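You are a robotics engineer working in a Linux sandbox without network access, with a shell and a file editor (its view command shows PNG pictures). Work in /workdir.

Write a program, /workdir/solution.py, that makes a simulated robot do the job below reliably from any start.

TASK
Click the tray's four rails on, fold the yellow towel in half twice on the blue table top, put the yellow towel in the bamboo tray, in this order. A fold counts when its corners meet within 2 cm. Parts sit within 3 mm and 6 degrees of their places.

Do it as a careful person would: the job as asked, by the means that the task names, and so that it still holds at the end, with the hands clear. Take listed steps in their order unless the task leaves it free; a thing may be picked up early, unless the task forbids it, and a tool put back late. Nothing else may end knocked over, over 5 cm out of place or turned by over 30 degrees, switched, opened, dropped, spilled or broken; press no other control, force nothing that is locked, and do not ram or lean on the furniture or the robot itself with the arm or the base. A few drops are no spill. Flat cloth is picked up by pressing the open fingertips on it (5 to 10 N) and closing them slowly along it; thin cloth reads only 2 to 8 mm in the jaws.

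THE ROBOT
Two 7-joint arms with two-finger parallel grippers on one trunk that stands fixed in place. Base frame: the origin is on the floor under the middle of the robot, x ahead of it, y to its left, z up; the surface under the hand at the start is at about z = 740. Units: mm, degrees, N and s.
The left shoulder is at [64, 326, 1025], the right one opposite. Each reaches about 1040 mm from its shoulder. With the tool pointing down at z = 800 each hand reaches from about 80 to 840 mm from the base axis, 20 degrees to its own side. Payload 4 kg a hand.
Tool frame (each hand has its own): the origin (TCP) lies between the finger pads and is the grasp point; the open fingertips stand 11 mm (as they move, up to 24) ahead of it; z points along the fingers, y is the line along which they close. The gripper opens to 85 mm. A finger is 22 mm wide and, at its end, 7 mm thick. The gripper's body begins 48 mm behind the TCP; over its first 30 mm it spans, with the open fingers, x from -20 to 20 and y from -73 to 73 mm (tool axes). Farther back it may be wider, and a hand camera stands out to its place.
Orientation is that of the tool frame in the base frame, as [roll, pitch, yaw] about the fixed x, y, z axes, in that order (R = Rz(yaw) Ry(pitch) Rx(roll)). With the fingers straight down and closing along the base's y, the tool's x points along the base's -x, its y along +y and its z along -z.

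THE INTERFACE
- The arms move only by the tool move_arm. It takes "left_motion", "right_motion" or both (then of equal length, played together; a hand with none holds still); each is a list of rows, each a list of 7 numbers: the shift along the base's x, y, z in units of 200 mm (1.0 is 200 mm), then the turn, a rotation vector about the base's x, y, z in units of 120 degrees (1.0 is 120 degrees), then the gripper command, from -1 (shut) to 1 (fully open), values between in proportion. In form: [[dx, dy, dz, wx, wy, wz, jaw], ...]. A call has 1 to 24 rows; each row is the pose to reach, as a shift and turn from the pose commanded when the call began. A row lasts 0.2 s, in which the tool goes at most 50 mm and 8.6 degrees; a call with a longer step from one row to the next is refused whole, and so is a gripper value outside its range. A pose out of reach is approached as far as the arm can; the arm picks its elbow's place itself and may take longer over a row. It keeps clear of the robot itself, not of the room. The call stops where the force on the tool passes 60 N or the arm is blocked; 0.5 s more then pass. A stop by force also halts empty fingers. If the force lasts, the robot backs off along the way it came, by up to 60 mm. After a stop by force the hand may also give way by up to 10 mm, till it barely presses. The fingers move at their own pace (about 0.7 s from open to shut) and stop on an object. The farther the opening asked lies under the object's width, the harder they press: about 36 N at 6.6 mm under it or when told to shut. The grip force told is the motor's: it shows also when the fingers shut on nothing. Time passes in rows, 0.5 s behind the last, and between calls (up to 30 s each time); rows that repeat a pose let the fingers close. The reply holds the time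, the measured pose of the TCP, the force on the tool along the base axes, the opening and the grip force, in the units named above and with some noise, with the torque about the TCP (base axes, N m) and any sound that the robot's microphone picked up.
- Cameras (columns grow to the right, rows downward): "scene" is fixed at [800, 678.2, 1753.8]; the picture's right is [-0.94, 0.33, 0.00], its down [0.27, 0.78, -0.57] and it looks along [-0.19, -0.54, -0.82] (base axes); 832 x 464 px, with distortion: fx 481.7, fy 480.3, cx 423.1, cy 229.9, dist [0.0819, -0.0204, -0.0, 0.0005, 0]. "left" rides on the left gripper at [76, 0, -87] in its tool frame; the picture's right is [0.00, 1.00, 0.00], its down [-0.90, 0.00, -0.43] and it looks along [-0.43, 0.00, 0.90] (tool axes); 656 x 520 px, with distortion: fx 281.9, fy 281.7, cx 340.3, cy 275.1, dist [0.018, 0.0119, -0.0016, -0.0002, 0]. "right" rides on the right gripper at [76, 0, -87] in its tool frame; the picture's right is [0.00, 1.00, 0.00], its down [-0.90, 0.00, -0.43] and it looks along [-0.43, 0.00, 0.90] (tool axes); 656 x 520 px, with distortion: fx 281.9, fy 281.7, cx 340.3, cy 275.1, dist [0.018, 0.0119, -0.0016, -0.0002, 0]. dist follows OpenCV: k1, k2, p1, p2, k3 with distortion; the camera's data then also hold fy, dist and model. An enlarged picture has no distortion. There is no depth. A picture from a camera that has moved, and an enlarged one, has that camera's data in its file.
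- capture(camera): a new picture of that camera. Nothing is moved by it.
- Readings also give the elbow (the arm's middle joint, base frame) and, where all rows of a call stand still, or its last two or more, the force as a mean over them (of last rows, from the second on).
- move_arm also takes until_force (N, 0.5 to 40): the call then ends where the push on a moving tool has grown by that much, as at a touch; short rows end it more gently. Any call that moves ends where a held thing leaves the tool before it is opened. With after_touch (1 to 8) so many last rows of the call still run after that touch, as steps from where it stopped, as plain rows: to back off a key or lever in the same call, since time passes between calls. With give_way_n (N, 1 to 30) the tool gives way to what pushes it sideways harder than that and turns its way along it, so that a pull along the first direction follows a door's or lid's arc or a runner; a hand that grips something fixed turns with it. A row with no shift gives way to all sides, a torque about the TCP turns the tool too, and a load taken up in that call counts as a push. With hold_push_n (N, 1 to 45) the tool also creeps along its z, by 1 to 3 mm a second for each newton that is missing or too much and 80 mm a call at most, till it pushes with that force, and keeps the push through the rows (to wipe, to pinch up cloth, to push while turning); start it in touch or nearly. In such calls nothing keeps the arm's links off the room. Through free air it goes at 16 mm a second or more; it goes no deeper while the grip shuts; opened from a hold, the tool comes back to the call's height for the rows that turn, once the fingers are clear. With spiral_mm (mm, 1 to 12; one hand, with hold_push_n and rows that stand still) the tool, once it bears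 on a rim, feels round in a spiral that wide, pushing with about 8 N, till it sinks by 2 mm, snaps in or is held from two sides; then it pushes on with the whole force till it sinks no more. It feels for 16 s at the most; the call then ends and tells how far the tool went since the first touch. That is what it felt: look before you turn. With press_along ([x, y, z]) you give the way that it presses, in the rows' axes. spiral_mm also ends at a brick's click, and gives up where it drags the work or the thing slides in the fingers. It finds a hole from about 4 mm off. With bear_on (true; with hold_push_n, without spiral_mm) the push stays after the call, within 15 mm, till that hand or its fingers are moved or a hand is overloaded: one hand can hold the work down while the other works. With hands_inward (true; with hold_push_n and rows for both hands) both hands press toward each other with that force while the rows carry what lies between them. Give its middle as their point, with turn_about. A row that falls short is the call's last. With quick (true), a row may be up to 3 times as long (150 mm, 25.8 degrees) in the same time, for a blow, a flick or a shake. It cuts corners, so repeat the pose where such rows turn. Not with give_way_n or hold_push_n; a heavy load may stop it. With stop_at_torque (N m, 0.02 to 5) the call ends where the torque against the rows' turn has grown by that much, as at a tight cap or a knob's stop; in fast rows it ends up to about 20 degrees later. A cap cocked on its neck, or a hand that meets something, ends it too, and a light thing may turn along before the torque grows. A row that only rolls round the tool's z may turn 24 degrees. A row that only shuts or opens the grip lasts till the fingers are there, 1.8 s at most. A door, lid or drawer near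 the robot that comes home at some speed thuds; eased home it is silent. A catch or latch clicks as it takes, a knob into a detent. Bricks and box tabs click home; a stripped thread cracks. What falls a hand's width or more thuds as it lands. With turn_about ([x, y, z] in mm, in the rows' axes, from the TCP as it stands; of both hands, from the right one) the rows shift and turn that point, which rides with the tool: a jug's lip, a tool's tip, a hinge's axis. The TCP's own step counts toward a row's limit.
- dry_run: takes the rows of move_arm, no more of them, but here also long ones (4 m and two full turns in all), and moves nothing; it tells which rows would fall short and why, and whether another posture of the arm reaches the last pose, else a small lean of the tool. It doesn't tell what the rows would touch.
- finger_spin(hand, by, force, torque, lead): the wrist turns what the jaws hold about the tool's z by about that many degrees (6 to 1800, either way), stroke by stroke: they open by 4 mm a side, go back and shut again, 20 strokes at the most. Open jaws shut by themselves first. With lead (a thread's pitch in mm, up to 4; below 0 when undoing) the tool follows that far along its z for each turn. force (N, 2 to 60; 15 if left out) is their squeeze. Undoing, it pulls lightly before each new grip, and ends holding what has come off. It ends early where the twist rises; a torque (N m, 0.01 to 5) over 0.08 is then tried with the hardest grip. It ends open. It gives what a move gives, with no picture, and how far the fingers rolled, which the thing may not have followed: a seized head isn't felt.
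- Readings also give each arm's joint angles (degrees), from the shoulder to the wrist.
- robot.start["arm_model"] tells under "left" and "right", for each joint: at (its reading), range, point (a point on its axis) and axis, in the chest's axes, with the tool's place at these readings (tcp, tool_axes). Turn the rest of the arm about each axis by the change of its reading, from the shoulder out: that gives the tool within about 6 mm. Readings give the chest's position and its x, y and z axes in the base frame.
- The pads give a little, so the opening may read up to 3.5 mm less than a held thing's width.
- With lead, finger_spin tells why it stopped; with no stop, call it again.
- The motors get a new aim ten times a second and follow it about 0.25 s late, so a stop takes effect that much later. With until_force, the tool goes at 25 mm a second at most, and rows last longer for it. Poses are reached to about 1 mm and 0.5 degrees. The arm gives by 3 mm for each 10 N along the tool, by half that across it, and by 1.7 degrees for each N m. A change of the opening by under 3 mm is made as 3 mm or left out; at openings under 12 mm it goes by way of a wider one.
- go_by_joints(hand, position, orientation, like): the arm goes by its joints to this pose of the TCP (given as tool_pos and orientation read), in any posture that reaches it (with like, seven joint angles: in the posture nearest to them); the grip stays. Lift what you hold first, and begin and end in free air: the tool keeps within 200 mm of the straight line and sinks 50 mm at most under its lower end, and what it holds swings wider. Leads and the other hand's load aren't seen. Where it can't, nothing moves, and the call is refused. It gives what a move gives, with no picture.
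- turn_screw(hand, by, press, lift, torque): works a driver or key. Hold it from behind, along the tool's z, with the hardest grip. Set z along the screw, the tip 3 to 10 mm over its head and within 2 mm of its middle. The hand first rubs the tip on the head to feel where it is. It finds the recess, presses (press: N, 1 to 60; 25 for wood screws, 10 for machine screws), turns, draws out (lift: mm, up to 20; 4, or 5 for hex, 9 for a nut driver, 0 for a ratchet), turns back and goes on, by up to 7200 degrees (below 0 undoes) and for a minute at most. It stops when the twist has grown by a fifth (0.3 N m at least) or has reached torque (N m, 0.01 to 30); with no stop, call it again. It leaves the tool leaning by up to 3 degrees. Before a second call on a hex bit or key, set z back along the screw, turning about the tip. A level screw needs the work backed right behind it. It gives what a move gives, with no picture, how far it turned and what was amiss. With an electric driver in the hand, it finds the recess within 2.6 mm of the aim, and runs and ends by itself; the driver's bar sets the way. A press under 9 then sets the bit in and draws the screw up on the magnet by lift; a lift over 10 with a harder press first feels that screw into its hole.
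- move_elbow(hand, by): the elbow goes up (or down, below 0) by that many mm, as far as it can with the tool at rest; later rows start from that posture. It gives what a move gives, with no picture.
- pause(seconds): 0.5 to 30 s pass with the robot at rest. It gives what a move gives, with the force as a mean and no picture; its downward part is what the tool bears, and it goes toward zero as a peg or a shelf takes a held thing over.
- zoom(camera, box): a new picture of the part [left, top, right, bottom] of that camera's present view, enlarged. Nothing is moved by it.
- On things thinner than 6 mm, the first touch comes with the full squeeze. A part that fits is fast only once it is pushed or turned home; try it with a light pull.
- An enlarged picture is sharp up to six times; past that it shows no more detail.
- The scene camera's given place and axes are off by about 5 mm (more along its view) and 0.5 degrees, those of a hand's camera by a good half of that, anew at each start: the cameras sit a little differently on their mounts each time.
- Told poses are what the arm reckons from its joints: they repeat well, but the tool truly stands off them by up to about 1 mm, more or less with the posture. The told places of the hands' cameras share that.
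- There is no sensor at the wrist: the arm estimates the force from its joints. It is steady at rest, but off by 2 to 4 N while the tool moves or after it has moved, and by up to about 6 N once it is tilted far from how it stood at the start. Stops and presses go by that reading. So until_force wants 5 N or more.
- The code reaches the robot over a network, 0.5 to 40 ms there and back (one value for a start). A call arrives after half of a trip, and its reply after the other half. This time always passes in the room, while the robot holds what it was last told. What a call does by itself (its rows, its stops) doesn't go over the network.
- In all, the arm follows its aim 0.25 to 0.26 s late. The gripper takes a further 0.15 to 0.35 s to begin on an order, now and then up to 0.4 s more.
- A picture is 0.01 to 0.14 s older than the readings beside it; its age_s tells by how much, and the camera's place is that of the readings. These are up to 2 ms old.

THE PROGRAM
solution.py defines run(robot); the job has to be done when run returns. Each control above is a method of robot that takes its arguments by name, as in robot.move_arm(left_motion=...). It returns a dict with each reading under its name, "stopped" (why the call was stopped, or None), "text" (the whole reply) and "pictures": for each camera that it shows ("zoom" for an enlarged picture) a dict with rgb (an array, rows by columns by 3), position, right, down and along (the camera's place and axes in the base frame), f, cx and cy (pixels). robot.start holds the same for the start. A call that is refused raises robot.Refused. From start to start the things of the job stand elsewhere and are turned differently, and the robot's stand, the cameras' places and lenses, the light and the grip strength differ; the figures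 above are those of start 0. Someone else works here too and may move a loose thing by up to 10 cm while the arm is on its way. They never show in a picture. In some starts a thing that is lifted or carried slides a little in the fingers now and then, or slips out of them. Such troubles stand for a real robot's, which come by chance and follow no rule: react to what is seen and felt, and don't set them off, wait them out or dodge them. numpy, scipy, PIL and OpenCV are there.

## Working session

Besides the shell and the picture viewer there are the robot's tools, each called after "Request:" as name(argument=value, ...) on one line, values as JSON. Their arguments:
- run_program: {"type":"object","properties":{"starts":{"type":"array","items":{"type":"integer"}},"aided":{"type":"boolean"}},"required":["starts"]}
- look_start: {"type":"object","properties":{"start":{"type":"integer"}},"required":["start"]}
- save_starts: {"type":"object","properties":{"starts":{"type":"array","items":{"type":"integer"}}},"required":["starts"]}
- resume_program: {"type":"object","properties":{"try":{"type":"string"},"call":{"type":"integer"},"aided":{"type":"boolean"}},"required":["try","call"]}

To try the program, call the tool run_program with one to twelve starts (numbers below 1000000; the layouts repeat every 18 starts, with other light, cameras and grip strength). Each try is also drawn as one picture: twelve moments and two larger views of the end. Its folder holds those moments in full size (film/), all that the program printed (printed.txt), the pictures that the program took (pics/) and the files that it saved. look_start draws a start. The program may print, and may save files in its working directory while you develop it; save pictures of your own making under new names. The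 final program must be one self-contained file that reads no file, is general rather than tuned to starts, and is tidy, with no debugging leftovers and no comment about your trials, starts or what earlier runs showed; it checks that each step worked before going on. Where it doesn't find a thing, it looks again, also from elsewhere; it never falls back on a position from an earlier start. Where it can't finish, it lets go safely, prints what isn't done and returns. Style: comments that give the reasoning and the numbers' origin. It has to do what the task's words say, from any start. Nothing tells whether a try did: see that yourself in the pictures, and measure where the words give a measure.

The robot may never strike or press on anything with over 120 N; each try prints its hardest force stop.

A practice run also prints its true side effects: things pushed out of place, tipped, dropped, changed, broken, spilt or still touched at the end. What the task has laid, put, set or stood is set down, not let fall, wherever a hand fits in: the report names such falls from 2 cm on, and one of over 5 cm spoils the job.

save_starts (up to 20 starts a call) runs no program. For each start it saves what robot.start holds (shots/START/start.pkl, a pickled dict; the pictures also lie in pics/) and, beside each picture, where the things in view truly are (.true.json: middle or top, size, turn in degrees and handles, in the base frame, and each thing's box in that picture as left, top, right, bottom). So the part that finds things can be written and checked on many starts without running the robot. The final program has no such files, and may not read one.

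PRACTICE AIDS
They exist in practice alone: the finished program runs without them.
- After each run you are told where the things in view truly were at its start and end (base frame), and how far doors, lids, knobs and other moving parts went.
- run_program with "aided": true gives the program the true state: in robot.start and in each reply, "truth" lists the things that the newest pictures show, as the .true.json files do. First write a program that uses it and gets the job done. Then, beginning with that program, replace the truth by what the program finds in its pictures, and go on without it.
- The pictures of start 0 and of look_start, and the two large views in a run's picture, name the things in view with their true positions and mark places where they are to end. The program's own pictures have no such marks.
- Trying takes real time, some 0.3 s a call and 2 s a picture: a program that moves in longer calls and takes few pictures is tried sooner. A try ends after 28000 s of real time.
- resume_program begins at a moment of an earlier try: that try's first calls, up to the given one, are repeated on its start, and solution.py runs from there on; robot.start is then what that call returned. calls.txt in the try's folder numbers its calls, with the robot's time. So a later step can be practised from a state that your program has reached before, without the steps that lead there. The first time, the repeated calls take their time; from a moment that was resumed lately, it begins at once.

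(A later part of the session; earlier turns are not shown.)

```bash
cd /workdir; cat dev/towel.py dev/x5.py dev/var.py dev/m3.py dev/cx.py dev/dbg.py dev/r1.py
```

```text
# ---------------------------------------------------------------- seeing the towel

TOWEL = np.array([450.0, 313.0])    # length and width, measured flat
CELL = 2.0


class Shape(namedtuple("Shape", "corners faults")):
    """A quadrilateral. Side k runs from corner k to the next; its fault is how far the outline strays from it."""

    def side(self, k):
        return self.corners[k % 4], self.corners[(k + 1) % 4]

    def side_middle(self, k):
        return np.mean(self.side(k), axis=0)

    @property
    def size(self):
        """From side 2 to side 0, and from side 3 to side 1."""
        return np.array([dist(self.side_middle(k), self.side_middle(k + 2)) for k in (0, 1)])

    @property
    def lengths(self):
        return np.array([dist(*self.side(k)) for k in range(4)])

    @property
    def skew(self):
        """The difference of the diagonals."""
        return abs(dist(*self.corners[::2]) - dist(*self.corners[1::2]))


def tray_box(tray):
    return np.array([at(tray[:2] + u * way(tray[2]) * TRAY_HALF[0] + v * across(way(tray[2])) * TRAY_HALF[1], z)
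                     for u in (-1, 1) for v in (-1, 1) for z in (TABLE_Z, RAIL_TOP)])


def fourfold(image):
    """Edge directions as complex numbers that are alike for edges at right angles."""
    g = ndimage.gaussian_filter(image, 0.8, order=(1, 0)) + 1j * ndimage.gaussian_filter(image, 0.8, order=(0, 1))
    return g ** 4 / (np.abs(g) ** 2 + 1e-9)


class Cloth:
    """The towel from above, on a map of the top whose rows run along x and whose columns run along y."""

    def __init__(self, bench, view, z=TABLE_Z + 2):
        level = grid(bench.table, 0, TABLE_HALF + 60, z, CELL)
        self.view, self.xy = view, level[..., :2]
        red, self.yellow, seen = view.sample(level, view.red), view.sample(level, view.yellow), view.shows(level)
        dyed = view.sample(level, view.dyed) > 0.5
        # On the blue, all that is reddish is towel. Before wood or the floor only its dye tells it.
        on_blue = seen & (bench.inside(level) > 5) & (view.sample(level, view.region(tray_box(bench.tray))) == 0)
        mask = ndimage.binary_closing(ndimage.binary_opening(dyed, disc(1)), disc(5)) | (on_blue & (red > 0.2))
        labels, count = ndimage.label(ndimage.binary_opening(mask, disc(1)))
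        self.mask = ndimage.binary_fill_holes(labels == 1 + np.bincount(labels[dyed], minlength=count + 2)[1:].argmax())
        self.area = self.mask.sum() * CELL ** 2 / TOWEL.prod()      # as a share of the flat towel's
        if self.area < 0.05:
            raise Mishap("the towel is not in the picture")
        self.middle = self.xy[self.mask].mean(0)
        self.whole = seen[ndimage.binary_dilation(self.mask, disc(2))].all()
        self.weave = fourfold(self.yellow) * ndimage.binary_erosion(self.mask, disc(2))
        contour = max(cv2.findContours(self.mask.astype(np.uint8), cv2.RETR_EXTERNAL, cv2.CHAIN_APPROX_NONE)[0], key=len)
        cells = tuple(contour[:, 0, ::-1].T)
        self.outline = self.xy[cells]
        # The share of a disc round a point of the outline that is cloth: a quarter at a corner, half on a hem.
        share = cv2.filter2D(self.mask.astype(np.float32), -1, disc(20) / disc(20).sum())[cells]
        share += np.linspace(0, 1e-4, len(share))       # no ties
        self.pointed = ramp(-share, -0.40, -0.27) * (share == ndimage.minimum_filter1d(share, 41, mode="wrap"))

    def inner(self, k):
        """A point well on the cloth behind point k of the outline."""
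        return self.xy[self.mask & (np.linalg.norm(self.xy - self.outline[k], axis=2) < 42)].mean(0)

    def has_moved(self, view):
        """Whether that picture shows blue top well within the outline, or dye well outside it."""
        level = np.dstack([self.xy, np.full(self.mask.shape, TABLE_Z + 2)])
        depth = CELL * (ndimage.distance_transform_edt(self.mask) - ndimage.distance_transform_edt(~self.mask))
        blue, dyed = view.sample(level, view.blue) > 0.9, view.sample(level, view.dyed) > 0.9
        # What stands up from the top seems to lie farther out, the more so the lower the camera is.
        margin = 10 if self.shape(0).faults.max() < 8 and self.area > 0.4 else 70
        return (blue & (depth > margin / 3 + 3)).sum() + (dyed & (depth < -margin)).sum() > 150

    def shape(self, toward):
        """The four straight sides that the outline keeps to most. Side 0 faces along the plaid, about
        toward that heading; the others follow to the left. Cloth shears, so each side may be askew."""
        heading = toward + wrap(np.degrees(np.angle(self.weave.sum())) / 4 - toward, 90)
        lines = []
        for k in range(4):
            normals = way(heading + 90 * k + np.arange(-12.0, 12.1))
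            out = self.outline @ normals
            levels = out.max(0) - np.arange(0.0, 36.0)[:, None]
            votes = (np.abs(out[:, None] - levels) < 2.5).sum(0)
            i, j = np.unravel_index(votes.argmax(), votes.shape)
            on = self.outline[np.abs(out[:, j] - levels[i, j]) < 4]
            normal = np.linalg.eigh(np.cov(on.T) + 100 * np.eye(2) - 100 * np.outer(normals[:, j], normals[:, j]))[1][:, 0]
            normal *= np.sign(normal @ normals[:, j])
            lines.append([*normal, on.mean(0) @ normal + CELL / 2])
        lines = np.array(lines)
        corners = np.array([np.linalg.solve(lines[[k - 1, k], :2], lines[[k - 1, k], 2]) for k in range(4)])
        gaps = [np.linalg.norm(np.linspace(a, b, 60)[:, None] - self.outline, axis=2).min(1).max()
                for a, b in zip(corners, np.roll(corners, -1, 0))]
        return Shape(corners, np.maximum(gaps, (self.outline @ lines[:, :2].T - lines[:, 2]).max(0)))
def st2(A):
    C=see_towel(A,360); S=C.shape(0); log('FOLD1',S.lengths,S.faults,S.skew)
    if P.get('iron1'):
        try: smooth(A,C,S)
        except Mishap as e: print('smooth',e); let_go(A)
        C=see_towel(A,360); S=C.shape(0); log('IRON1',S.lengths,S.faults,S.skew)
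    second_fold(A,S)
def st3(A):
    C=see_towel(A,300); S=C.shape(P['H']); log('FOLD2',S.lengths,S.faults,S.skew)
    goal=[max(A.table[0]-TABLE_HALF[0]+130,450),-290]
    locate_tray(A); drag_tray(A,np.array([*goal,A.tray[2]+wrap(90-A.tray[2],180)]))
    C=see_towel(A,300)
    stow(A,C.shape(80))
    C=see_towel(A,300); S=C.shape(0); log('STOWED',S.lengths,S.faults,S.corners.mean(0),A.tray)
def towel_stage(A):
    if tray_box(A.tray)[:,1].max()>-225:
        drag_tray(A,np.array([min(A.tray[0],600),-345,A.tray[2]-wrap(A.tray[2],180)]))
    while 1:
        C,S=spread(A); log('SPREAD',S.lengths,S.faults,S.skew)
        try: first_fold(A,S); st2(A); st3(A); return
        except Mishap as e:
            log('MISHAP',_tb.format_exc()[-430:].replace('\n',' '))
            if A.reply['time_s']>P.get('until',0): raise
            let_go(A)
COMMON=dict(until=0,iron1=1,strokes=14)
VARIANTS=[dict(),dict(sdeep=68.,sspan=48.,slean=0.)]
def layout(robot):
    L=_pickle.load(open('/workdir/dev/layouts.pkl','rb')); t=[t for t in robot.start['truth'] if 'bamboo' in t['name'] and 'centre' in t]
    return min(L,key=lambda k:dist(L[k][1],t[0]['centre'][:2])+abs(wrap(L[k][2]-t[0]['yaw'],180))/3) if t else 0
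def run(robot):
    global PICS; PICS=1
    A = Bench(robot)
    try:
        k=layout(robot); v=VARIANTS[k%len(VARIANTS)]; P.update(COMMON); P.update(v)
        survey(A)
        click_rails_on(A)
        log('RAILS DONE',k,v); keep(A)
        towel_stage(A)
    except Exception as e:
        log('FAILED',_tb.format_exc()[-500:])


def boot(robot,state=None,n='',hl=0,hr=0):
    A=Bench(robot)
    if state:
        d=_pickle.load(open(f'/workdir/runs/{state}/state{n}.pkl','rb')); q=d.pop('q'); vars(A).update(d)
        hl,hr=q['left'][3],q['right'][3]
    for h,hd in zip(HANDS,(hl,hr)):
        A.q[h][3]=hd+wrap(A.q[h][3]-hd); A.q[h][6]=A.width(h) if A.width(h)>14 else 0
    return A
def keep(A):
    for f in('state.pkl',f'state{_N[0]}.pkl'): _pickle.dump({k:v for k,v in vars(A).items() if k not in('robot','reply','overview')},open(f,'wb'))
def tc(tag=''):
    t=truth('towel')
    if not t: log(tag,'towel unseen'); return None
    t=t[0]; c=np.array(t['own_corners']); D=np.linalg.norm(c[:,None]-c,axis=2).round().astype(int)
    log(tag,str(c.astype(int).tolist()).replace(', ',','),[D[0,1],D[1,2],D[2,3],D[3,0],D[0,2],D[1,3]],t['lies_open'],int(t['top_z']))
    return c
def tw(A,tag='',cam='scene'):
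    A.robot.capture(camera=cam); return tc(tag)
def W(A,tag): log('  ',tag,'w',A.width('left'),A.width('right'),'tips',tip_of(A.q['left']),tip_of(A.q['right']))
def draw(C,size=330):
    v=C.view; L=grid(C.middle,180,(size*.8,size),742,1.4); im=np.clip(v.sample(L,np.exp(v.log)-12),0,255).astype(np.uint8).copy()
    px=lambda p:tuple(int(x) for x in ((L[0,0,:2]-p)/1.4)[::-1])
    for k in np.flatnonzero(C.pointed): cv2.putText(im,f'{C.pointed[k]:.1f}',px(C.outline[k]),0,.4,(255,255,255),1)
    for t in truth('towel'):
        for i,c in enumerate(t['own_corners']): cv2.circle(im,px(np.array(c[:2])),3,(255,0,0),1)
    if C.shape(0).faults.max()<30: cv2.polylines(im,[np.array([px(p) for p in C.shape(0).corners])],True,(0,255,255),1)
    cv2.putText(im,f'{C.area:.2f}',(4,34),0,.45,(255,255,255),1)
    cv2.imwrite(f'c{_N[0]:03d}.png',im[...,::-1])
_see=see_towel
def see_towel(A,*a):
    C=_see(A,*a); draw(C); keep(A); tc(f'see {C.area:.2f}'); return C
trace('unroll',after=lambda r,b,c,s,k:['side',k,s.faults,s.lengths])
trace('free_corner',after=lambda r,b,c,s:[s.faults,s.lengths])
_fmt0=_fmt
def _fmt(x): return '' if isinstance(x,Cloth) else _fmt0(x)
def TC(A):
    A.robot.capture(camera='scene'); t=truth('towel')
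    return np.array(t[0]['own_corners']) if t else np.zeros((4,3))
def show(A,tag):
    c=TC(A); D=np.linalg.norm(c[:,None]-c,axis=2).round().astype(int); t=truth('towel')
    log(tag,str((c-[0,0,740]).round().astype(int).tolist()).replace(', ',','),[D[0,1],D[1,2],D[2,3],D[3,0],D[0,2],D[1,3]],'w',A.width('left'),A.width('right'),'tips',str([(tip_of(A.q[h])-[0,0,740]).round().astype(int).tolist() for h in HANDS]).replace(', ',','),'top',t and int(t[0]['top_z']-740)); return c
def dbg_corners(A,C): log('   corners',list(C.values()))
def dbg_seen(A,g,s): log('   guess',g,'seen',s); show(A,'  under')
def dbg_mark(A,t,pics=1):
    if VERB[0] or t!='open': show(A,'  '+t)
    if PICS and pics:
        for h in HANDS: A.robot.capture(camera=h)
PICS=0
def dbg_trial(A,p,L): log('TRIAL',p,'crease',L); show(A,'  at C')
_carry=carry
def carry(b,st,step=18.):
    _carry(b,st,step)
    if VERB[0] and (len(st)>1 or VERB[0]>1): show(b,'  carried')
VERB=[1]
_pe=pinch_edge
def pinch_edge(b,*a):
    r=_pe(b,*a); show(b,'  pinched'); log('   corners',list(r.values())); return r


# ---- development only
import time as _time, pickle as _pickle, json as _json, functools as _ft, traceback as _tb
_LOG = open('log.txt', 'w'); _B=[None]; _N=[0]; _TRUTH=[[]]
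def log(*a):
    with np.printoptions(precision=1, suppress=True, linewidth=250, floatmode='maxprec'):
        t=_B[0].reply['time_s'] if _B[0] is not None and hasattr(_B[0],'reply') else 0
        print(f'[{_N[0]} {t:.0f}s]',*[_fmt(x) for x in a], file=_LOG, flush=True)
def _fmt(x):
    if isinstance(x,(float,np.floating)): return f'{x:.2f}' if abs(x)<10 else f'{x:.1f}'
    if isinstance(x,(tuple,list)): return '('+' '.join(str(_fmt(y)) for y in x)+')'
    if isinstance(x,np.ndarray) and x.size>24: return f'<{x.shape}>'
    if isinstance(x,(View,Bench)): return ''
    return x
print_=print
def print(*a,**k):
    if 'file' not in k: log('PRINT',*a)
    print_(*a,**k)
def truth(name,r=None):
    return [t for t in (_TRUTH[0] if r is None else r.get('truth', [])) if name in t['name'] and 'centre' in t]
class _Robot:
    def __init__(s,r): s.r=r; s.start=r.start; s.Refused=r.Refused
    def __getattr__(s,n):
        f=getattr(s.r,n)
        def g(**k):
            _N[0]+=1; r=f(**k)
            if n in('capture','zoom'): _TRUTH[0]=r.get('truth',[])
            elif n!='dry_run':
                st=r.get('stopped')
                print_(_N[0],n,round(r['time_s']),*[np.round(r[h+k]).astype(int).tolist() for h in HANDS for k in('_tool_pos','_joint angles','_elbow')],file=_J,flush=True)
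                if n=='go_by_joints' and _N[0]>2: log('  reset',k['hand'])
                if (st and 'as much as was asked' not in st) or r.get('heard'): log('  STOP' if st else '  heard',(st or '').replace('; the commanded pose is now the measured one','')[:200],r.get('heard'))
                if 'out of reach' in r['text']: log('  REACH',[l for l in r['text'].split('\n') if 'out of reach' in l or 'joint angles' in l],_B[0].q)
            return r
        return g
_init=Bench.__init__
def _i(self,robot): _B[0]=self; _init(self,_Robot(robot))
Bench.__init__=_i
def trace(*names,after=None):
    for n in names:
        def mk(n,f):
            def g(*a,**k):
                if after is None: log('>',n,*a[1:])
                r=f(*a,**k)
                if after is not None: log('<',n,r,*after(r,*a))
                return r
            return g
        globals()[n]=mk(n,globals()[n])
def brief(A,h,tag=''):
    log('  ',tag,h,A.q[h],'w',A.width(h),'F',np.array(A.reply[h+'_ft_force']))
def joints(A): log('    joints',np.round(A.reply['left_joint angles']),np.round(A.reply['right_joint angles']))
def _near(name,p):
    T=truth(name)
    if not T: return None
    t=min(T,key=lambda t:dist(t['centre'][:2],p[:2])); return (np.array(t['centre']),t['yaw'],t['tilt'])
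trace('move_rail','hand_over','seat_rail','drag_tray','set_down')
trace('measure_rail',after=lambda r,b,h,g:[h,'true',r and _near('rail',r.middle)])
trace('calibrate_on_tray',after=lambda r,b,h:[b.tray,b.mount[h][:3],10*b.mount[h][3:],'true',_near('bamboo',b.tray),'table',b.table])
trace('rail_in_hand',after=lambda r,v,q,l:['true',(lambda t:t and ((t[0][:2]-q[:2])@way(q[3]),(t[0][:2]-q[:2])@across(way(q[3])),q[2]-t[0][2],t[2]))(_near('rail',q)),'tray',_B[0].tray,_near('bamboo',q)])
trace('check_rails',after=lambda r,b:[b.filled])
_J=open('joints.txt','w')
def zoom(bench,point,mm=120):
    p=bench.robot.capture(camera='scene')['pictures']['scene']
    R=np.array([p['right'],p['down'],p['along']]); c=R@(np.array(point,float)-p['position'])
    u,v=p['cx']+p['f']*c[0]/c[2],p['cy']+p['f']*c[1]/c[2]; r=mm*p['f']/c[2]
    return bench.robot.zoom(camera='scene',box=[int(u-r),int(v-r*.7),int(u+r),int(v+r*.7)])
def run(robot):
    A=boot(robot,'071_start103',251)
    try:
        for i in range(2):
            C=see_towel(A); S=C.shape(0)
            if i==0: free_corner(A,C,S)
        unroll(A,C,S,3); C=see_towel(A); draw_out(A,C,TOWEL[::-1],np.zeros(4)); C=see_towel(A)
    except Exception as e:
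        log('FAILED',_tb.format_exc()[-500:])
```

```bash
cd /workdir; cat dev/railwork.py
```

```text
# ---------------------------------------------------------------- handling the tray

BAR_AHEAD = 12.0        # an upright rail's bar is held this far ahead of the TCP: the pads cover it
SEATED_Z = RIM_Z + BAR_HEIGHT[UPRIGHT] + BAR_AHEAD      # the TCP's height on a rail that is home
CARRY_Z = 865.0         # clear of the crumpled towel, which stands 70 high


def rails_shown(view, tray, sides):
    evidence = (2 * rail_coloured(view) - 1) * view.seen
    return {k for k in sides if rail_score(view, evidence, seated_rail(tray, k))[1] > 0.45}


def update_tray(bench, *views):
    """Measure the tray afresh, and search round its old place if someone has moved it.
    Its sides keep their numbers."""
    tray, _ = fit_tray(views, bench.tray, bench.filled)
    if tray is None:
        rough = search_tray(views[0], bench.tray[:2], 160)
        if rough is None:
            return False
        rough[2] = bench.tray[2] + wrap(rough[2] - bench.tray[2], 180)
        tray, _ = fit_tray(views, rough, bench.filled)
    # The towel, folded once, has the tray's size, but it has no rails.
    if tray is None or (len(bench.filled) == 4 and not rails_shown(views[0], tray, bench.filled)):
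        return False
    bench.tray = tray
    return True


def locate_tray(bench):
    """Look for the tray where it was, then over the whole top. Returns the picture that showed it."""
    for shift in (None, (-50, -280), (60, -330), (-60, -60), (-120, -400)):
        if shift:
            rough = search_tray(bench.look_at("right", bench.table + shift, 540), bench.table + shift, 330)
            if rough is None:
                continue
            if bench.tray is not None:
                rough[2] = bench.tray[2] + wrap(rough[2] - bench.tray[2], 180)
            bench.tray = rough
        if bench.tray is not None:
            view = bench.look_at("right", bench.tray[:2], 430)
            if update_tray(bench, view):
                return view
    raise Stuck("the tray was not found")


def calibrate_on_tray(bench, hand):
    """The pins take a rail only within 1.5 mm, and a camera's told place is off by 3. Seen from
    three headings the tray must stay put, which gives the camera's true place."""
    for attempt in range(4):
        try:
            if attempt or bench.tray is None:
                locate_tray(bench)
            bearing = outward(hand, bench.tray)
            views = [bench.look_at(hand, bench.tray[:2], 300 + 25 * attempt, bearing + SIDE[hand] * turn)
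                     for turn in (-120, 0, 120)]
        except Mishap as mishap:
            print("Trying again, because", mishap)
            continue
        tray, mount = fit_tray(views, bench.tray, bench.filled, np.zeros(6))
        if tray is not None:
            bench.tray, bench.mount[hand] = tray, mount
            return bench.go_empty(left=aside("left"))
    raise Stuck("the tray could not be measured")


def drag_tray(bench, goal):
    """Slide the tray to that pose by the middle of one side, and see where it came to stand."""
    for _ in range(3):
        start = bench.tray.copy()
        if dist(start[:2], goal[:2]) < 12 and abs(goal[2] - start[2]) < 5:
            return
        stages = [start + (goal - start) * t for t in np.linspace(0, 1, 7)]
        # The side that stays nearest the shoulder is the surest to be in reach all the way.
        k = min(range(4), key=lambda k: max(dist(slot(t, k)[0], (420, -326)) for t in stages))
        z = SEATED_Z - 2 if k in bench.filled else FLOOR_Z + TIP + 4
        middle, out, _ = slot(stages[3], k)
        heading = heading_near("right", middle, angle(across(out)), 180) - stages[3][2]
        path = [pose(at(slot(t, k)[0], z), heading + t[2], opening=0) for t in stages]
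        bench.move(right=changed(path[0], at(path[0], CARRY_Z), opening=40))
        if not take_hold(bench, "right", changed(path[0], opening=40)):
            locate_tray(bench)
            continue
        try:
            bench.move(right=path[1:], step=12, turn=4)
        finally:
            bench.grip("right", 40)
            bench.lift("right", CARRY_Z)
        locate_tray(bench)
    if dist(bench.tray[:2], goal[:2]) > 25 or abs(goal[2] - bench.tray[2]) > 12:
        raise Mishap("the tray did not follow the hand")


def take_hold(bench, hand, q):
    """Come down on a rail or the tray's rim, feeling for the last stretch, and shut the jaws on it."""
    bench.move(**{hand: changed(q, shift=-30 * axes(q)[:, 2])})
    # The fingertips may meet the tray's floor or the table a little early, but nothing higher.
    if not bench.move(**{hand: q}, step=5, until_force=12) or bench.q[hand][2] < q[2] + 11:
        bench.grip(hand, 0)
        if holds_bar(bench, hand):
            return True
        bench.grip(hand, q[6])
    bench.lift(hand, CARRY_Z)
    return False


def holds_bar(bench, hand):
    return bench.q[hand][6] < 5 and 10 < bench.width(hand) < 22     # 13 to 15, or 19 over its edges


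# ---------------------------------------------------------------- clicking the rails on

def can_reach(hand, xy):
    return in_reach(hand, pose(at(xy, CARRY_Z), 0))


def rail_ends(rail):
    return rail.middle[:2] + np.outer([1, -1], way(rail.heading)) * rail.length / 2


def hand_for(rail):
    """Only the right hand reaches the tray, and it needs the rail upright; the left can turn one over to it."""
    return "right" if rail.roll == UPRIGHT else "left"


def measure_rail(bench, hand, rough):
    """Look at a rail from the side and from above. That tells how it lies and, after a fall, how high."""
    heading = heading_near(hand, rough.middle, rough.heading, 180)
    side = across(way(heading))
    side *= np.sign(side @ ([480, 100 * SIDE[hand]] - rough.middle[:2]))
    views = [bench.look_at(hand, rough.middle[:2] + s * side, 320, heading) for s in (180, 0)][::-1]
    close = find_rails(views[0], bench, rough.middle[:2], 60, 1)
    if not close:
        return None
    rail = close[0][0]
    round_it = grid(rail.middle, rail.heading, (rail.length / 2 + 15, 32), TABLE_Z, 8.0)[:, [0, -1]]
    alone = ((views[0].sample(round_it, views[0].red) < 0.15) | (bench.inside(round_it) < 12)).mean() > 0.95
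    rail = fit_rail([(v, rail_evidence(v, bench)) for v in views], rail, TABLE_Z if alone else TABLE_Z + 70)
    if alone or foot_of(rail) < TABLE_Z + 6:
        rail = rail._replace(middle=at(rail.middle, TABLE_Z + BAR_HEIGHT[rail.roll]), pitch=0.0)
    return rail


def loose_rails(bench, skip):
    """Rough places of loose rails: those in the overview, then those that show from elsewhere."""
    def ranked(views):
        found = [f for v in views for f in find_rails(v, bench, v.place[:2] - [60, 0], 450, 6 - len(bench.filled))]
        # One that fell on the tray is in the way. Lying ones come next: they leave room to move the others.
        found.sort(key=lambda f: (f[1] < 0.3, dist(f[0].middle[:2], bench.tray[:2]) > 190,
                                  f[0].roll != LYING, f[0].middle[1]))
        return [rail for rail, _ in found]

    first = ranked(bench.overview)
    yield from first[skip:] + first[:skip]
    for hand, shift in (("left", (90, 200)), ("right", (90, -200)), ("left", (-170, 50)), ("right", (-120, -380))):
        yield from ranked([bench.look_at(hand, bench.table + shift, 480)])


def spot_rail(bench, skip):
    """A loose rail and the hand that is to take it, which has measured it."""
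    for rough in loose_rails(bench, skip):
        hand = hand_for(rough)
        if not can_reach(hand, rough.middle):
            hand = min(HANDS, key=lambda h: dist(rough.middle, SHOULDER[h]))
        rail = measure_rail(bench, hand, rough)
        if rail and hand_for(rail) != hand and can_reach(OTHER[hand], rail.middle):
            hand = OTHER[hand]
            rail = measure_rail(bench, hand, rail)
        if rail:
            return hand, rail
    raise Mishap("no loose rail was found")


def pick_rail(bench, hand, rail, along, lean=(0.0, 0.0)):
    """Take the rail that far from its middle along its heading and lift it. Returns the grasp."""
    point = rail.middle + along * axis_of(rail)
    lean = lean + np.clip(rail.pitch, -25, 25) * way(rail.heading)
    q = reaching(hand, point, heading_near(hand, rail.middle, rail.heading, 180), lean, 34)
    # A rail that lies flat is taken with the fingertips 2 mm over the table.
    q[:3] = point - axes(q)[:, 2] * (BAR_AHEAD if rail.roll == UPRIGHT else TIP + 2 - BAR_HEIGHT[rail.roll])
    bench.move(**{hand: changed(q, shift=-90 * axes(q)[:, 2])})
    if not take_hold(bench, hand, q):
        raise Mishap("the jaws missed the rail")
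    q = bench.q[hand].copy()
    bench.lift(hand, CARRY_Z)
    return q


def free_place(bench, hand):
    """Middle and heading for a rail on the open top, where both hands reach it."""
    cell = 5.0
    level = grid((520, 0), 0, (300, 450), TABLE_Z, cell)
    votes = sum(v.sample(level, 2.0 * v.blue - v.seen) for v in bench.overview)
    room = ndimage.distance_transform_edt((votes > 0) & (bench.inside(level) > 20)) * cell
    spots = np.array([p for p in level[::3, ::3, :2].reshape(-1, 2)
                      if p[0] > 330 and all(dist(p, SHOULDER[h][:2]) < 670 for h in HANDS)])
    places = []
    for heading in range(0, 180, 15):
        line = spots[:, None] + np.linspace(-LONG / 2, LONG / 2, 15)[:, None] * way(heading)
        clear = ndimage.map_coordinates(room, np.moveaxis(line - level[0, 0, :2], 2, 0) / cell, order=1).min(1)
        # 55 mm all round is room enough; beyond that the shorter way is better.
        merit = np.minimum(clear, 55) - 0.01 * np.linalg.norm(spots - bench.q[hand][:2], axis=1)
        places.append((merit.max(), heading, spots[merit.argmax()]))
    _, heading, spot = max(places)
    return spot, heading_near(hand, spot, heading, 180)


def set_down(bench, hand, along=0.0):
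    """Put the held rail, whose middle lies that far toward the camera, on a free part of the top."""
    spot, heading = free_place(bench, hand)
    q = pose(at(spot - along * way(heading), CARRY_Z), heading, opening=0)
    bench.lift(hand, CARRY_Z)
    bench.move(**{hand: q})
    bench.move(**{hand: changed(q, at(q, 800))})
    bench.move(**{hand: changed(q, at(q, 752))}, step=5, until_force=6)
    bench.grip(hand, 36)
    bench.lift(hand, CARRY_Z)


def move_rail(bench, hand, rail, shift):
    """Move a rail into the open: from the top's edge, from on top of something, or toward the other hand.
    shift moves the grasp along it."""
    ends = rail_ends(rail)
    inner = 1.0 if bench.inside(ends[0]) > bench.inside(ends[1]) else -1.0
    along = np.clip(shift + inner * (rail.length / 2 - 60) * (bench.inside(ends).min() < 12),
                    35 - rail.length / 2, rail.length / 2 - 35)     # between the posts
    point, side = rail.middle[:2] + along * way(rail.heading), across(way(rail.heading))
    # Things stand 6 cm beyond the edge, and the knuckles are as wide: the hand leans away from them.
    side *= np.sign(bench.inside(point - side) - bench.inside(point + side))
    grasp = pick_rail(bench, hand, rail, along, 15 * side * (bench.inside(point) < 30))
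    set_down(bench, hand, -along * way(rail.heading) @ way(grasp[3]))


def hand_over(bench, rail):
    """The left hand takes the rail and passes it to the right one. Each leans 45 degrees toward the
    other, so the rail comes a quarter turn nearer to upright."""
    grasp = pick_rail(bench, "left", rail, -30.0)      # between the middle and a short rail's post
    place = np.array([max(bench.table[0] - 120, 480.0), bench.table[1] + 30, CARRY_Z + 15])
    turned = abs(wrap(grasp[3] - rail.heading)) > 90
    giver = pose(place, -180.0 * turned, (0, -45), 0)
    giver[:3] += [-30, 0, 0] - axes(giver)[:, 2] * (grasp[2] - rail.middle[2])
    taker = pose(place, 0, (0, 45), 40)
    taker[:3] += [12, 0, 0] - axes(taker)[:, 2] * BAR_AHEAD
    ready = changed(taker, shift=-90 * axes(taker)[:, 2])
    bench.move(left=giver, right=ready)
    bench.move(right=taker, step=25)
    bench.grip("right", 0)
    if not holds_bar(bench, "right"):
        bench.grip("right", 40)
        bench.move(right=ready)
        raise Mishap("the right hand missed the rail")
    bench.grip("left", 40)
    bench.move(left=changed(bench.q["left"], shift=-90 * axes(giver)[:, 2]))


def rail_in_hand(view, q, length):
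    """How far toward the camera the held rail's middle lies from the TCP, from where its end shows."""
    evidence = (2 * rail_coloured(view) - 1) * view.seen
    shifts = np.arange(-40.0, 106.0 - length / 2, 0.25)     # the picture ends 107 ahead of the TCP
    rails = [Rail(q[:3] + at(s * way(q[3]), -BAR_AHEAD), q[3], length, UPRIGHT) for s in shifts]
    merits = [(evidence[window] * cover).sum() for window, cover in (rail_mask(view, r) for r in rails)]
    k = int(np.argmax(ndimage.gaussian_filter1d(merits, 2.0)))
    if not 4 < k < len(shifts) - 4 or rail_score(view, evidence, rails[k])[1] < -0.1:
        raise Mishap("the rail does not sit right in the hand")
    return shifts[k] + 1.2      # its rounded end makes it look that much shorter


def seat_rail(bench, length):
    """Press the rail that the right hand holds onto the pins of a free side, until it clicks."""
    sides = [k for k in range(4) if k not in bench.filled and slot(bench.tray, k)[2] == length]
    if not sides:
        raise Mishap("the rail's length was misjudged")
    k = max(sides, key=lambda k: dist(slot(bench.tray, k)[0], SHOULDER["right"][:2]))
    for attempt in range(4):
        middle, out, _ = slot(bench.tray, k)
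        heading = heading_near("right", middle, angle(across(out)), 180)
        # The whole tray only fits in the picture crosswise. From the last pose, the held rail's end
        # shows against the tray's light floor.
        looks = [(heading, 30, 1000)]
        if length == LONG:
            looks = [(heading_near("right", middle, heading + 90, 180), 30, 1000), (heading, 100, 970)]
        views, before = [], bench.tray
        for turn, back, z in looks:
            bench.move(right=pose(at(before[:2] - back * way(turn), z), turn, opening=0), left=aside("left"))
            views.append(bench.look("right"))
        if not update_tray(bench, *views):
            raise Mishap("the tray is not where it was")
        if dist(before[:2], bench.tray[:2]) > 25:
            continue
        shift = rail_in_hand(views[-1], bench.q["right"], length)
        middle, out, _ = slot(bench.tray, k)
        heading += wrap(angle(across(out)) - heading, 180)
        # The posts meet the pins' tips 10 mm above home.
        home = pose(at(middle - shift * way(heading), SEATED_Z), heading, opening=0)
        bench.move(right=[changed(home, shift=(0, 0, z)) for z in (60, 28)])
        clicks = bench.clicks
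        if bench.move(right=changed(home, shift=(0, 0, -12)), step=3, until_force=8):
            feel = {"spiral_mm": 3} if attempt else {}
            bench.move(right=bench.q["right"], rest=8, hold_push_n=30 + 3 * attempt, **feel)
        if bench.clicks > clicks:
            bench.filled.add(k)
            bench.grip("right", 40)
            bench.lift("right", CARRY_Z)
            return
        bench.lift("right", CARRY_Z)
    raise Mishap("the rail did not click home")


def empty_hands(bench):
    """After a mishap, a rail that a hand still holds goes back on the table."""
    for hand in sorted(HANDS, key=lambda h: holds_bar(bench, h)):
        if holds_bar(bench, hand):
            bench.move(**{OTHER[hand]: aside(OTHER[hand])})
            set_down(bench, hand)
        elif bench.q[hand][6] < 5 or bench.q[hand][2] < CARRY_Z - 5:
            bench.grip(hand, 40)
            bench.lift(hand, CARRY_Z + 40)


def check_rails(bench):
    """Strike off each side whose rail does not show in its place."""
    view = locate_tray(bench)
    bench.filled = rails_shown(view, bench.tray, bench.filled)


def bring_tray_in_reach(bench):
    sides = [slot(bench.tray, k)[0] for k in range(4) if k not in bench.filled]
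    beyond = max(dist(m, SHOULDER["right"][:2]) for m in sides) - 690
    if beyond > 0:
        drag_tray(bench, bench.tray - [*(beyond + 25) * way(outward("right", bench.tray)), 0])
    return beyond > 0


def click_rails_on(bench):
    calibrate_on_tray(bench, "right")
    calibrate_on_tray(bench, "left")
    mishaps = 0     # in a row; what fails again is tried with another grasp, then with another rail
    for _ in range(32):
        try:
            empty_hands(bench)
            if len(bench.filled) == 4:
                check_rails(bench)
            if len(bench.filled) == 4:
                return
            if not update_tray(bench, bench.look_over()[1]):
                locate_tray(bench)
            if bring_tray_in_reach(bench):
                continue
            hand, rail = spot_rail(bench, mishaps // 5)
            if (mishaps > 1 or hand != hand_for(rail) or foot_of(rail) > TABLE_Z + 1
                    or bench.inside(rail_ends(rail)).min() < 12):
                move_rail(bench, hand, rail, (0, 0, 35, -35, 0)[mishaps % 5])
            elif hand == "left":
                hand_over(bench, rail)
            else:       # a little toward the camera, so that even a long rail's end is in the picture
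                pick_rail(bench, hand, rail, 14 * way(heading_near(hand, rail.middle, rail.heading, 180) - rail.heading)[0])
            if holds_bar(bench, "right") and rail.roll != OVERTURNED:
                seat_rail(bench, rail.length)
            mishaps = 0
        except Mishap as mishap:
            print("Trying again, because", mishap)
            mishaps += 1
    raise Stuck("not all rails went on")


def survey(bench):
    for hand in HANDS:
        bench.reset_posture(hand, viewing(hand, (560.0, 280.0 * SIDE[hand], TABLE_Z), 0, 560))
    bench.move(**{h: changed(bench.q[h], opening=85) for h in HANDS})
    bench.table = find_table([bench.look(hand) for hand in HANDS])
```

```bash
cd /workdir; ls runs | tail -30; cat dev/an6.py; python3 dev/an6.py 071 074; python3 dev/an4.py 074
```

```text
072_start116
072_start117
072_start119
072_start120
072_start122
072_start124
073_start129
073_start130
073_start131
073_start132
073_start133
073_start134
073_start135
073_start136
073_start137
073_start138
073_start139
073_start140
074_start144
074_start145
074_start146
074_start147
074_start148
074_start150
074_start151
074_start153
074_start155
074_start157
074_start159
074_start160
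# fold 2 in detail
import re,sys,glob,json,numpy as np
C=lambda l:np.array(json.loads(re.search(r'\[\[.*?\]\]',l).group(0)),float)
fr=lambda a:np.array([[np.cos(np.radians(a)),np.sin(np.radians(a)),0],[-np.sin(np.radians(a)),np.cos(np.radians(a)),0],[0,0,1]])
S=lambda v:'('+' '.join('%3d'%x for x in np.round(v))+')'
for run in sys.argv[1:]:
  for d in sorted(glob.glob(f'/workdir/runs/{run}_*')):
    L=open(d+'/log.txt').read().split('\n'); order=None; on=False; out=d[-12:].replace('_start','.')
    for i,l in enumerate(L):
        if 'TRIAL (' in l: held=C(L[i+1])[:,2]
        if 'FOLD1' in l:
            c=C(L[i-1]); o=np.argsort(c[:,1]); order=[*sorted(o[:2],key=lambda k:held[k]),*sorted(o[2:],key=lambda k:held[k])]; on=True
        if 'FOLD2' in l:
            on=False; c=C(L[i-1])[order]; r=(c-c[2])@fr(65).T
            print(out,'\n      END P2t',S(r[3]),'P1t',S(r[1]),'P1b',S(r[0]))
        if not on: continue
        if 'corners (' in l and 'pinched' not in L[i-1]: seen=np.array([float(x) for x in re.findall(r'-?\d+\.?\d*',l.split('corners')[1])])[2:]
        if 'TRIAL' in l: out+=' len'+l.split('crease')[1]
        if 'tips' in l:
            c=C(l)[order]; t=C(l.split('tips')[1]); tag=l.split(']')[1].split('[')[0].strip()
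            if tag=='scooped': out+=' scoop t'+S((c[1]-t[1])[:2])+' b'+S((c[0]-t[1])[:2])
            if tag=='at C': out+=' seen-P2b'+S(((np.append(seen,0)-c[2])@fr(65).T)[:2])+' P2t'+S(((c[3]-c[2])@fr(65).T)[:2])+'\n      held t'+S((c[1]-t[1])@fr(65).T)+' b'+S((c[0]-t[1])@fr(65).T); p=c[2]
            if tag=='open': out+=' open t'+S((c[1]-t[1])@fr(65).T)+' b'+S((c[0]-t[1])@fr(65).T)+' tip-P2b'+S(((t[1]-c[2])@fr(65).T)[:2]); q=c
            if tag=='off': out+=' off dt'+S(((c[1]-q[1])@fr(65).T)[:2])+' db'+S(((c[0]-q[0])@fr(65).T)[:2])+' dP2b'+S(((c[2]-p)@fr(65).T)[:2])
071.100 scoop t(-27 -21) b(-16 -31) len (165.5 173.5) seen-P2b(  2  -1) P2t(  8  11)
      held t(-29 -17  16) b(-13 -28  21) open t(-28 -26   0) b(-14 -34  12) tip-P2b( 30  43) off dt( -4  -1) db( -8  -8) dP2b(  0   1) 
      END P2t (  8  11  -2) P1t ( -2  16   0) P1b (  8   0   4)
071.101 scoop t(-36 -23) b(-30 -29) len (158.5 97.5) seen-P2b(  1   2) P2t( -2   4)
      held t(-35 -21  21) b(-25 -27  21) open t(-37 -25   7) b(-26 -35   6) tip-P2b( 27  46) off dt( -3  -7) db( -5  -7) dP2b(  0   0) 
      END P2t ( -1   3  -2) P1t (-13  13   8) P1b ( -3   3   3)
071.104 scoop t(-22 -22) b(-25 -26) len (170.5 213.5) seen-P2b(  1   1) P2t(  9  21)
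      held t(-23 -21  17) b(-25 -25  18) open t(-22 -26   7) b(-23 -33   6) tip-P2b( 27  48) off dt( -5  -4) db( -8  -5) dP2b(  0  -3) 
      END P2t (  8  20   0) P1t (  0  18   5) P1b ( -4  10   3)
071.106 scoop t(-29 -25) b(-26 -29) len (170.5 103.5) seen-P2b( 11  -2) P2t(  6   5)
      held t(-29 -23  20) b(-26 -25  20) open t(-26 -32   8) b(-27 -32   6) tip-P2b( 37  41) off dt(-11  -2) db(-10  -7) dP2b(  0   1) 
      END P2t (  6   5  -2) P1t (  0   7   3) P1b (  0   1   2)
071.107 scoop t(-35 -17) b(-27 -26) len (167.5 112.5) seen-P2b( -1  -2) P2t(  7   4)
      held t(-35 -14  21) b(-24 -24  17) open t(-36 -24   6) b(-25 -32   4) tip-P2b( 27  44) off dt( -4  -4) db( -4  -6) dP2b(  0  -2) 
      END P2t (  7   3  -2) P1t (-13  17   7) P1b ( -2   6   2)
071.108 scoop t(-29 -27) b(-26 -29) len (172.5 107.5) seen-P2b(  0   0) P2t( 13   5)
      held t(-32 -21  17) b(-24 -26  20) open t(-33 -26   6) b(-26 -33   7) tip-P2b( 29  44) off dt( -3  -3) db( -4  -7) dP2b( -3  -1) 
      END P2t ( 13   5   1) P1t ( -7  15   8) P1b ( -1   4   4)
071.110 scoop t(-32 -26) b(-25 -27) len (163.5 165.5) seen-P2b(  1   1) P2t(  1  12)
      held t(-35 -23  15) b(-26 -24  16) open t(-31 -33  -1) b(-26 -35   4) tip-P2b( 28  46) off dt( -5  -1) db( -5  -6) dP2b(  0  -1) 
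      END P2t (  0  11  -1) P1t ( -8  12   1) P1b ( -3   5   4)
/071.96 scoop t(-31 -17) b(-21 -26) len (166.5 100.5) seen-P2b( -1   0) P2t(  9  13)
      held t(-33 -13  15) b(-18 -25  19) open t(-31 -22  -5) b(-18 -32  10) tip-P2b( 27  44) off dt( -3   0) db( -6  -8) dP2b( -1   0) 
      END P2t (  9  13   0) P1t ( -7  21   0) P1b (  3   4   7)
/071.97 scoop t( -2 -24) b(-33 -25) len (160.5 213.5) seen-P2b(  1   0) P2t( -3  18)
      held t(  0 -21  15) b(-30 -26  17) open t(  1 -27   9) b(-30 -35   4) tip-P2b( 27  46) off dt(-10  -5) db( -6  -3) dP2b(  1  -3) 
      END P2t ( -4  17   0) P1t ( 18  14   5) P1b ( -9   8   3)
/071.98 scoop t(-31 -20) b(-27 -27) len (167.5 106.5) seen-P2b(  2   1) P2t(  5  11)
      held t(-33 -13  17) b(-25 -23  19) open t(-33 -17  12) b(-26 -32   8) tip-P2b( 31  45) off dt( -3  -8) db( -5  -8) dP2b( -2  -1) 
      END P2t (  5  11  -1) P1t ( -5  21  16) P1b (  0   5   6)
/071.99 scoop t(-27 -23) b(-26 -27) len (158.5 115.5) seen-P2b(  1   1) P2t(  3  12)
      held t(-30 -21  14) b(-26 -25  17) open t(-28 -27   7) b(-27 -32   8) tip-P2b( 28  45) off dt( -5  -3) db( -6  -7) dP2b( -1   0) 
      END P2t (  3  12   0) P1t ( -5  14   7) P1b ( -3   5   6)
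074.144 scoop t(-22 -34) b(-29 -35) len (162.5 167.5) seen-P2b(  0  -1) P2t(  0  16)
      held t(-24 -30  25) b(-24 -32  24) open t(-21 -36  12) b(-25 -38  10) tip-P2b( 28  41) off dt( -3  -8) db( -2  -9) dP2b( -1   0) 
      END P2t (  0  16   0) P1t (  6  -4   5) P1b (  2  -7   3)
074.145 scoop t(-15 -37) b(-28 -30) len (166.5 188.5) seen-P2b(  0   0) P2t( -2  22)
      held t(-14 -34  27) b(-27 -27  20) open t(-10 -38  14) b(-23 -35  10) tip-P2b( 29  39) off dt( -5  -7) db( -3 -10) dP2b( -3   3) 
      END P2t (  0  23   0) P1t ( 16  -6   4) P1b (  4  -7   3)
074.151 scoop t(-26  -6) b(-30  -6) len (152.5 181.5) seen-P2b(-47  37) P2t(-51  53)
      held t(-27   1  -2) b( 48  61 -36) open t(-24 -12  -4) b( 59  80 -21) tip-P2b(-12  78) off dt(  0   0) db(  0   1) dP2b( -8   0) 
      END P2t (-48  57   7) P1t (-36  66  16) P1b ( 46 159   1)
074.155 scoop t( -8 -36) b(-23 -26) len (165.5 162.5) seen-P2b( -1   1) P2t( -6  16)
      held t(-11 -33  26) b(-24 -22  15) open t(-14 -31  22) b(-24 -31   7) tip-P2b( 26  45) off dt( -7 -10) db( -5  -8) dP2b(  1  -3) 
      END P2t ( -7  15  -2) P1t (  5   4  11) P1b ( -3   6   4)
074.157 scoop t(-25 -39) b(-31  -6) len (169.5 197.5) seen-P2b(  1  -1) P2t(-35  62)
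      held t(-22 -31  25) b(-28  -6  -5) open t(-16 -41  17) b(-28 -13  -9) tip-P2b( 41  35) off dt(  0 -11) db(  0  -5) dP2b(-12   7) 
      END P2t (-27  66   5) P1t ( 25 -17   0) P1b ( 13  16   2)
074.159 scoop t(-23 -32) b(-30 -31) len (163.5 161.5) seen-P2b(  0   2) P2t(  0  14)
      held t(-22 -30  26) b(-27 -34  19) open t(-22 -37  10) b(-28 -40   6) tip-P2b( 29  45) off dt( -5  -5) db( -7  -6) dP2b(  0  -2) 
      END P2t (  0  16   0) P1t (  2   4   5) P1b ( -6   1   3)
074.160 scoop t(-25 -28) b(-28 -27) len (156.5 99.5) seen-P2b(  0   1) P2t(  8   9)
      held t(-24 -26  23) b(-25 -24  20) open t(-16 -34  15) b(-21 -33  13) tip-P2b( 26  44) off dt( -6  -9) db( -4 -11) dP2b(  1   0) 
      END P2t (  8   9  -2) P1t (  4   1   3) P1b (  1   0   1)
start144  0 {}
   438s] SPREAD [435.1 317.8 440.8 308.4] [5.7 5.3 8.1 5.7] 16.7
  F1 (0.88 0.00)  (5.50 -3.50) (0.89 -4.50)  (3.50 0.50) (0.90 -6.00)  (1.50 0.50)
     P1 ( 16   8) P2 ( 11  -7) [325.2 227.9 315.1 226.8] [4.2 2.9 2.9 4.2] 2.90
  ir P1 (  5   2) P2 (  4  -1) [320.3 226.3 320.1 226.5] [2.5 3.6 4.4 4.4] 3.18 top  770 752 w5.90 85.2 w3.70 2.50
  FOLD2  MAX 23  P2t (  0  16) P1t (  6  -4) P1b (  2  -7)  [160.8 239.2 169.3 225.3] [4.9 5.6 5.6 2.9] 0.20 w11.5 8.10
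  STOWED MAX 12  P2t (  6   1) P1t (  9  -6) P1b (  3  -3)  [222.3 147.9 217.8 162. ] [10.1 10.7  5.2 16.6] [ 478.2
start145  1 {'sdeep': 68.0, 'sspan': 48.0, 'slean': 0.0}
   557s] SPREAD [437.1 317.4 453.7 306.5] [7.5 6.3 8.6 4.9] 20.5
  F1 (0.88 0.00)  (3.50 -4.50) (0.88 -4.00)  (3.50 -1.50) (0.88 -6.50)  (5.50 -1.50)
     P1 (  8  -2) P2 (  5  -8) [322.6 228.3 320.4 224.6] [3.5 2.6 7.8 7.8] 8.85
  ir P1 (  6  -5) P2 (  2  -5) [320.  224.4 322.6 226.3] [3.2 2.7 6.4 6.4] 8.07 top  756 752 w2.80 85.2 w2.80 2.40
  FOLD2  MAX 33  P2t (  0  23) P1t ( 16  -6) P1b (  4  -7)  [162.6 238.4 170.7 224.1] [6.4 7.8 7.8 4.6] 2.45 w3.20 6.40
  STOWED MAX 50  P2t ( 48  12) P1t ( 35 -17) P1b ( 23 -15)  [266.9 140.  228.  140.1] [35.2 21.7  9.4 35.2] [ 479.5
start146  2 {}
   443s] SPREAD [452.2 313.4 452.2 313.9] [4.  4.  4.9 4.9] 4.29
  F1 (0.88 0.00)  (-1.50 1.50)
     P1 (  9 -10) P2 ( 12 -16) [321.5 225.6 321.  225.6] [3.5 4.  9.9 9.9] 8.52
  ir P1 (  5 -12) P2 ( -5 -14) [317.3 225.  328.5 225.4] [2.3 7.6 7.6 4.4] 4.47 top  762 754 w4.50 84.8
  ! t where it should be") <run_path>.Mishap: a corner of the towel is not where it should be 
  FAILED <run_path>.Mishap: a corner of the towel is not where it should be
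start147  3 {'sdeep': 68.0, 'sspan': 48.0, 'slean': 0.0}
  ! ol passed its limit at 65 N (the readings are from after the stop) (hand on the other arm)
  ! ol passed its limit at 64 N (the readings are from after the stop) (hand on the other arm)
  ! nd): the force on the tool passed its limit at 60 N (the readings are from after the stop)
  FAILED <run_path>.Stuck: the towel would not lie flat
      C,S=spread(A); log('SPREAD',S.lengths,S.faults,S.skew)
start148  4 {}
  FAILED <run_path>.Stuck: the towel would not lie flat
      C,S=spread(A); log('SPREAD',S.lengths,S.faults,S.skew)
start150  6 {}
  FAILED <run_path>.Stuck: the towel would not lie flat
      C,S=spread(A); log('SPREAD',S.lengths,S.faults,S.skew)
start151  7 {'sdeep': 68.0, 'sspan': 48.0, 'slean': 0.0}
   503s] SPREAD [451.2 313.1 444.7 311. ] [5.7 5.7 8.6 5.7] 3.97
  F1 (0.88 0.00)  (7.50 5.50) (0.91 -1.00)  (2.50 -5.50) (0.91 -5.00)  (1.50 1.50)
     P1 (  9  -3) P2 (  8  -2) [322.  226.4 318.9 225.8] [3.8 3.8 6.7 6.7] 9.03
  ir P1 (  2  -3) P2 (  4  -2) [318.1 224.3 321.  224.6] [2.4 2.8 5.  4.7] 8.14 top  756 750 w7.80 85.1 w3.70 1.90
  FOLD2  MAX 166  P2t (-48  57) P1t (-36  66) P1b ( 46 159)  [165.4 239.1 209.8 249.2] [ 6.8  7.6 57.3 57.3] 15.9 w5.20 5.20
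  STOWED MAX 219  P2t (-168 140) P1t (-130 105) P1b (-47 100)  [253.6 201.2 205.9 239.9] [93.3 14.4 10.4 93.3] [ 559.9
start153  9 {'sdeep': 68.0, 'sspan': 48.0, 'slean': 0.0}
   468s] SPREAD [453.3 309.8 450.2 312.7] [5.  4.  5.3 5. ] 4.23
  F1 (0.88 0.00)  (10.5 -63.5) (0.75 -30.0)  (15.5 -28.5) (0.75 -30.0)  (16.5 -25.5)
     P1 ( 18  -2) P2 ( 23 -12) [286.  237.4 326.  242.7] [26.1  3.1 26.2 26.2] 31.5
  ir P1 ( 37  -2) P2 ( 28  -4) [275.2 239.6 337.5 248.3] [14.2  3.7 19.4 19.4] 48.4 top  773 770 w6.90 85.3 w6.40 2.40
  ! t where it should be") <run_path>.Mishap: a corner of the towel is not where it should be 
  FAILED <run_path>.Mishap: a corner of the towel is not where it should be
start155  11 {'sdeep': 68.0, 'sspan': 48.0, 'slean': 0.0}
   324s] SPREAD [449.4 305.4 450.9 312.5] [4.9 3.4 4.9 4.9] 6.79
  F1 (0.88 0.00)  (-2.50 -1.50)
     P1 ( 20  -4) P2 (  3  -8) [318.6 224.3 312.4 226.7] [3.7 6.4 6.4 6.2] 1.56
  ir P1 (  4  -5) P2 ( -8  -6) [316.3 224.3 320.  227. ] [2.6 4.9 3.6 3.1] 2.14 top  758 755 w8.80 85.0 w5.60 2.40
  FOLD2  MAX 21  P2t ( -7  15) P1t (  5   4) P1b ( -3   6)  [163.1 234.7 170.6 223.4] [4.3 7.1 7.1 5.7] 3.04 w2.40 8.40
  STOWED MAX 39  P2t (  2  15) P1t ( 33  10) P1b ( 31  -9)  [263.4 112.4 241.4 150.8] [23.5 10.5 23.1 23.5] [ 479.1
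start157  13 {'sdeep': 68.0, 'sspan': 48.0, 'slean': 0.0}
   389s] SPREAD [450.1 312.3 444.6 310.4] [8.6 4.1 8.4 8.6] 6.14
  F1 (0.88 0.00)  (6.50 -3.50) (0.89 -5.00)  (-1.50 -0.50)
     P1 ( 13   5) P2 ( 11 -10) [324.5 227.2 316.9 226. ] [4.8 3.4 6.  6. ] 4.47
  ir P1 (  6  -1) P2 (  3  -2) [319.  226.9 321.3 226.5] [2.9 4.3 5.5 5.5] 4.15 top  772 752 w6.80 85.2 w3.20 2.40
  FOLD2  MAX 98  P2t (-27  66) P1t ( 25 -17) P1b ( 13  16)  [167.2 248.8 191.3 254.7] [45.2  7.7 27.2 45.2] 30.9
  !      raise Mishap("the towel has been moved") <run_path>.Mishap: the towel has been moved 
  ?STOWED
  FAILED <run_path>.Mishap: the towel has been moved
  ?STOWED
start159  15 {'sdeep': 68.0, 'sspan': 48.0, 'slean': 0.0}
   499s] SPREAD [455.2 317.8 452.3 310. ] [4.8 5.4 6.9 3.9] 5.71
  F1 (0.88 0.00)  (6.50 -1.50) (0.89 -4.00)  (0.50 -0.50)
     P1 (  2   3) P2 ( 12   4) [323.6 229.9 321.3 224.6] [3.2 9.3 9.3 3.2] 4.21
  ir P1 (  0   4) P2 (  6   3) [321.1 227.  323.5 225.3] [2.8 7.  7.  2.8] 2.07 top  753 752 w6.70 85.1 w4.40 2.20
  FOLD2  MAX 17  P2t (  0  16) P1t (  2   4) P1b ( -6   1)  [155.7 234.7 174.3 234.9] [3.3 9.3 9.3 3.8] 2.28 w4.10 3.00
  STOWED MAX 159  P2t (-139  -1) P1t (-142  68) P1b (-42   2)  [245.1 198.1 215.4 163. ] [29.8 12.2  4.8 14.9] [ 504.8
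start160  16 {}
   417s] SPREAD [452.8 313.6 441.4 308.5] [3.7 4.1 4.1 4.3] 10.9
  F1 (0.88 0.00)  (1.50 -0.50)
     P1 (  1  12) P2 ( 13  -3) [318.7 228.3 311.3 223.1] [3.5 6.3 6.3 3.5] 6.12
  ir P1 ( -2   2) P2 ( 11   0) [316.4 225.4 317.7 225.7] [2.9 5.1 5.  4.6] 1.85 top  759 755 w7.90 85.1 w4.40 2.40
  FOLD2  MAX 12  P2t (  8   9) P1t (  4   1) P1b (  1   0)  [151.4 234.1 170.  227.8] [4.9 6.6 6.6 5.8] 0.09 w6.80 8.40
  STOWED MAX 10  P2t ( 10   0) P1t (  2   1) P1b (  4  -1)  [229.1 154.9 221.2 152.7] [ 8.9  8.9 10.5 10.5] [ 535.9
```

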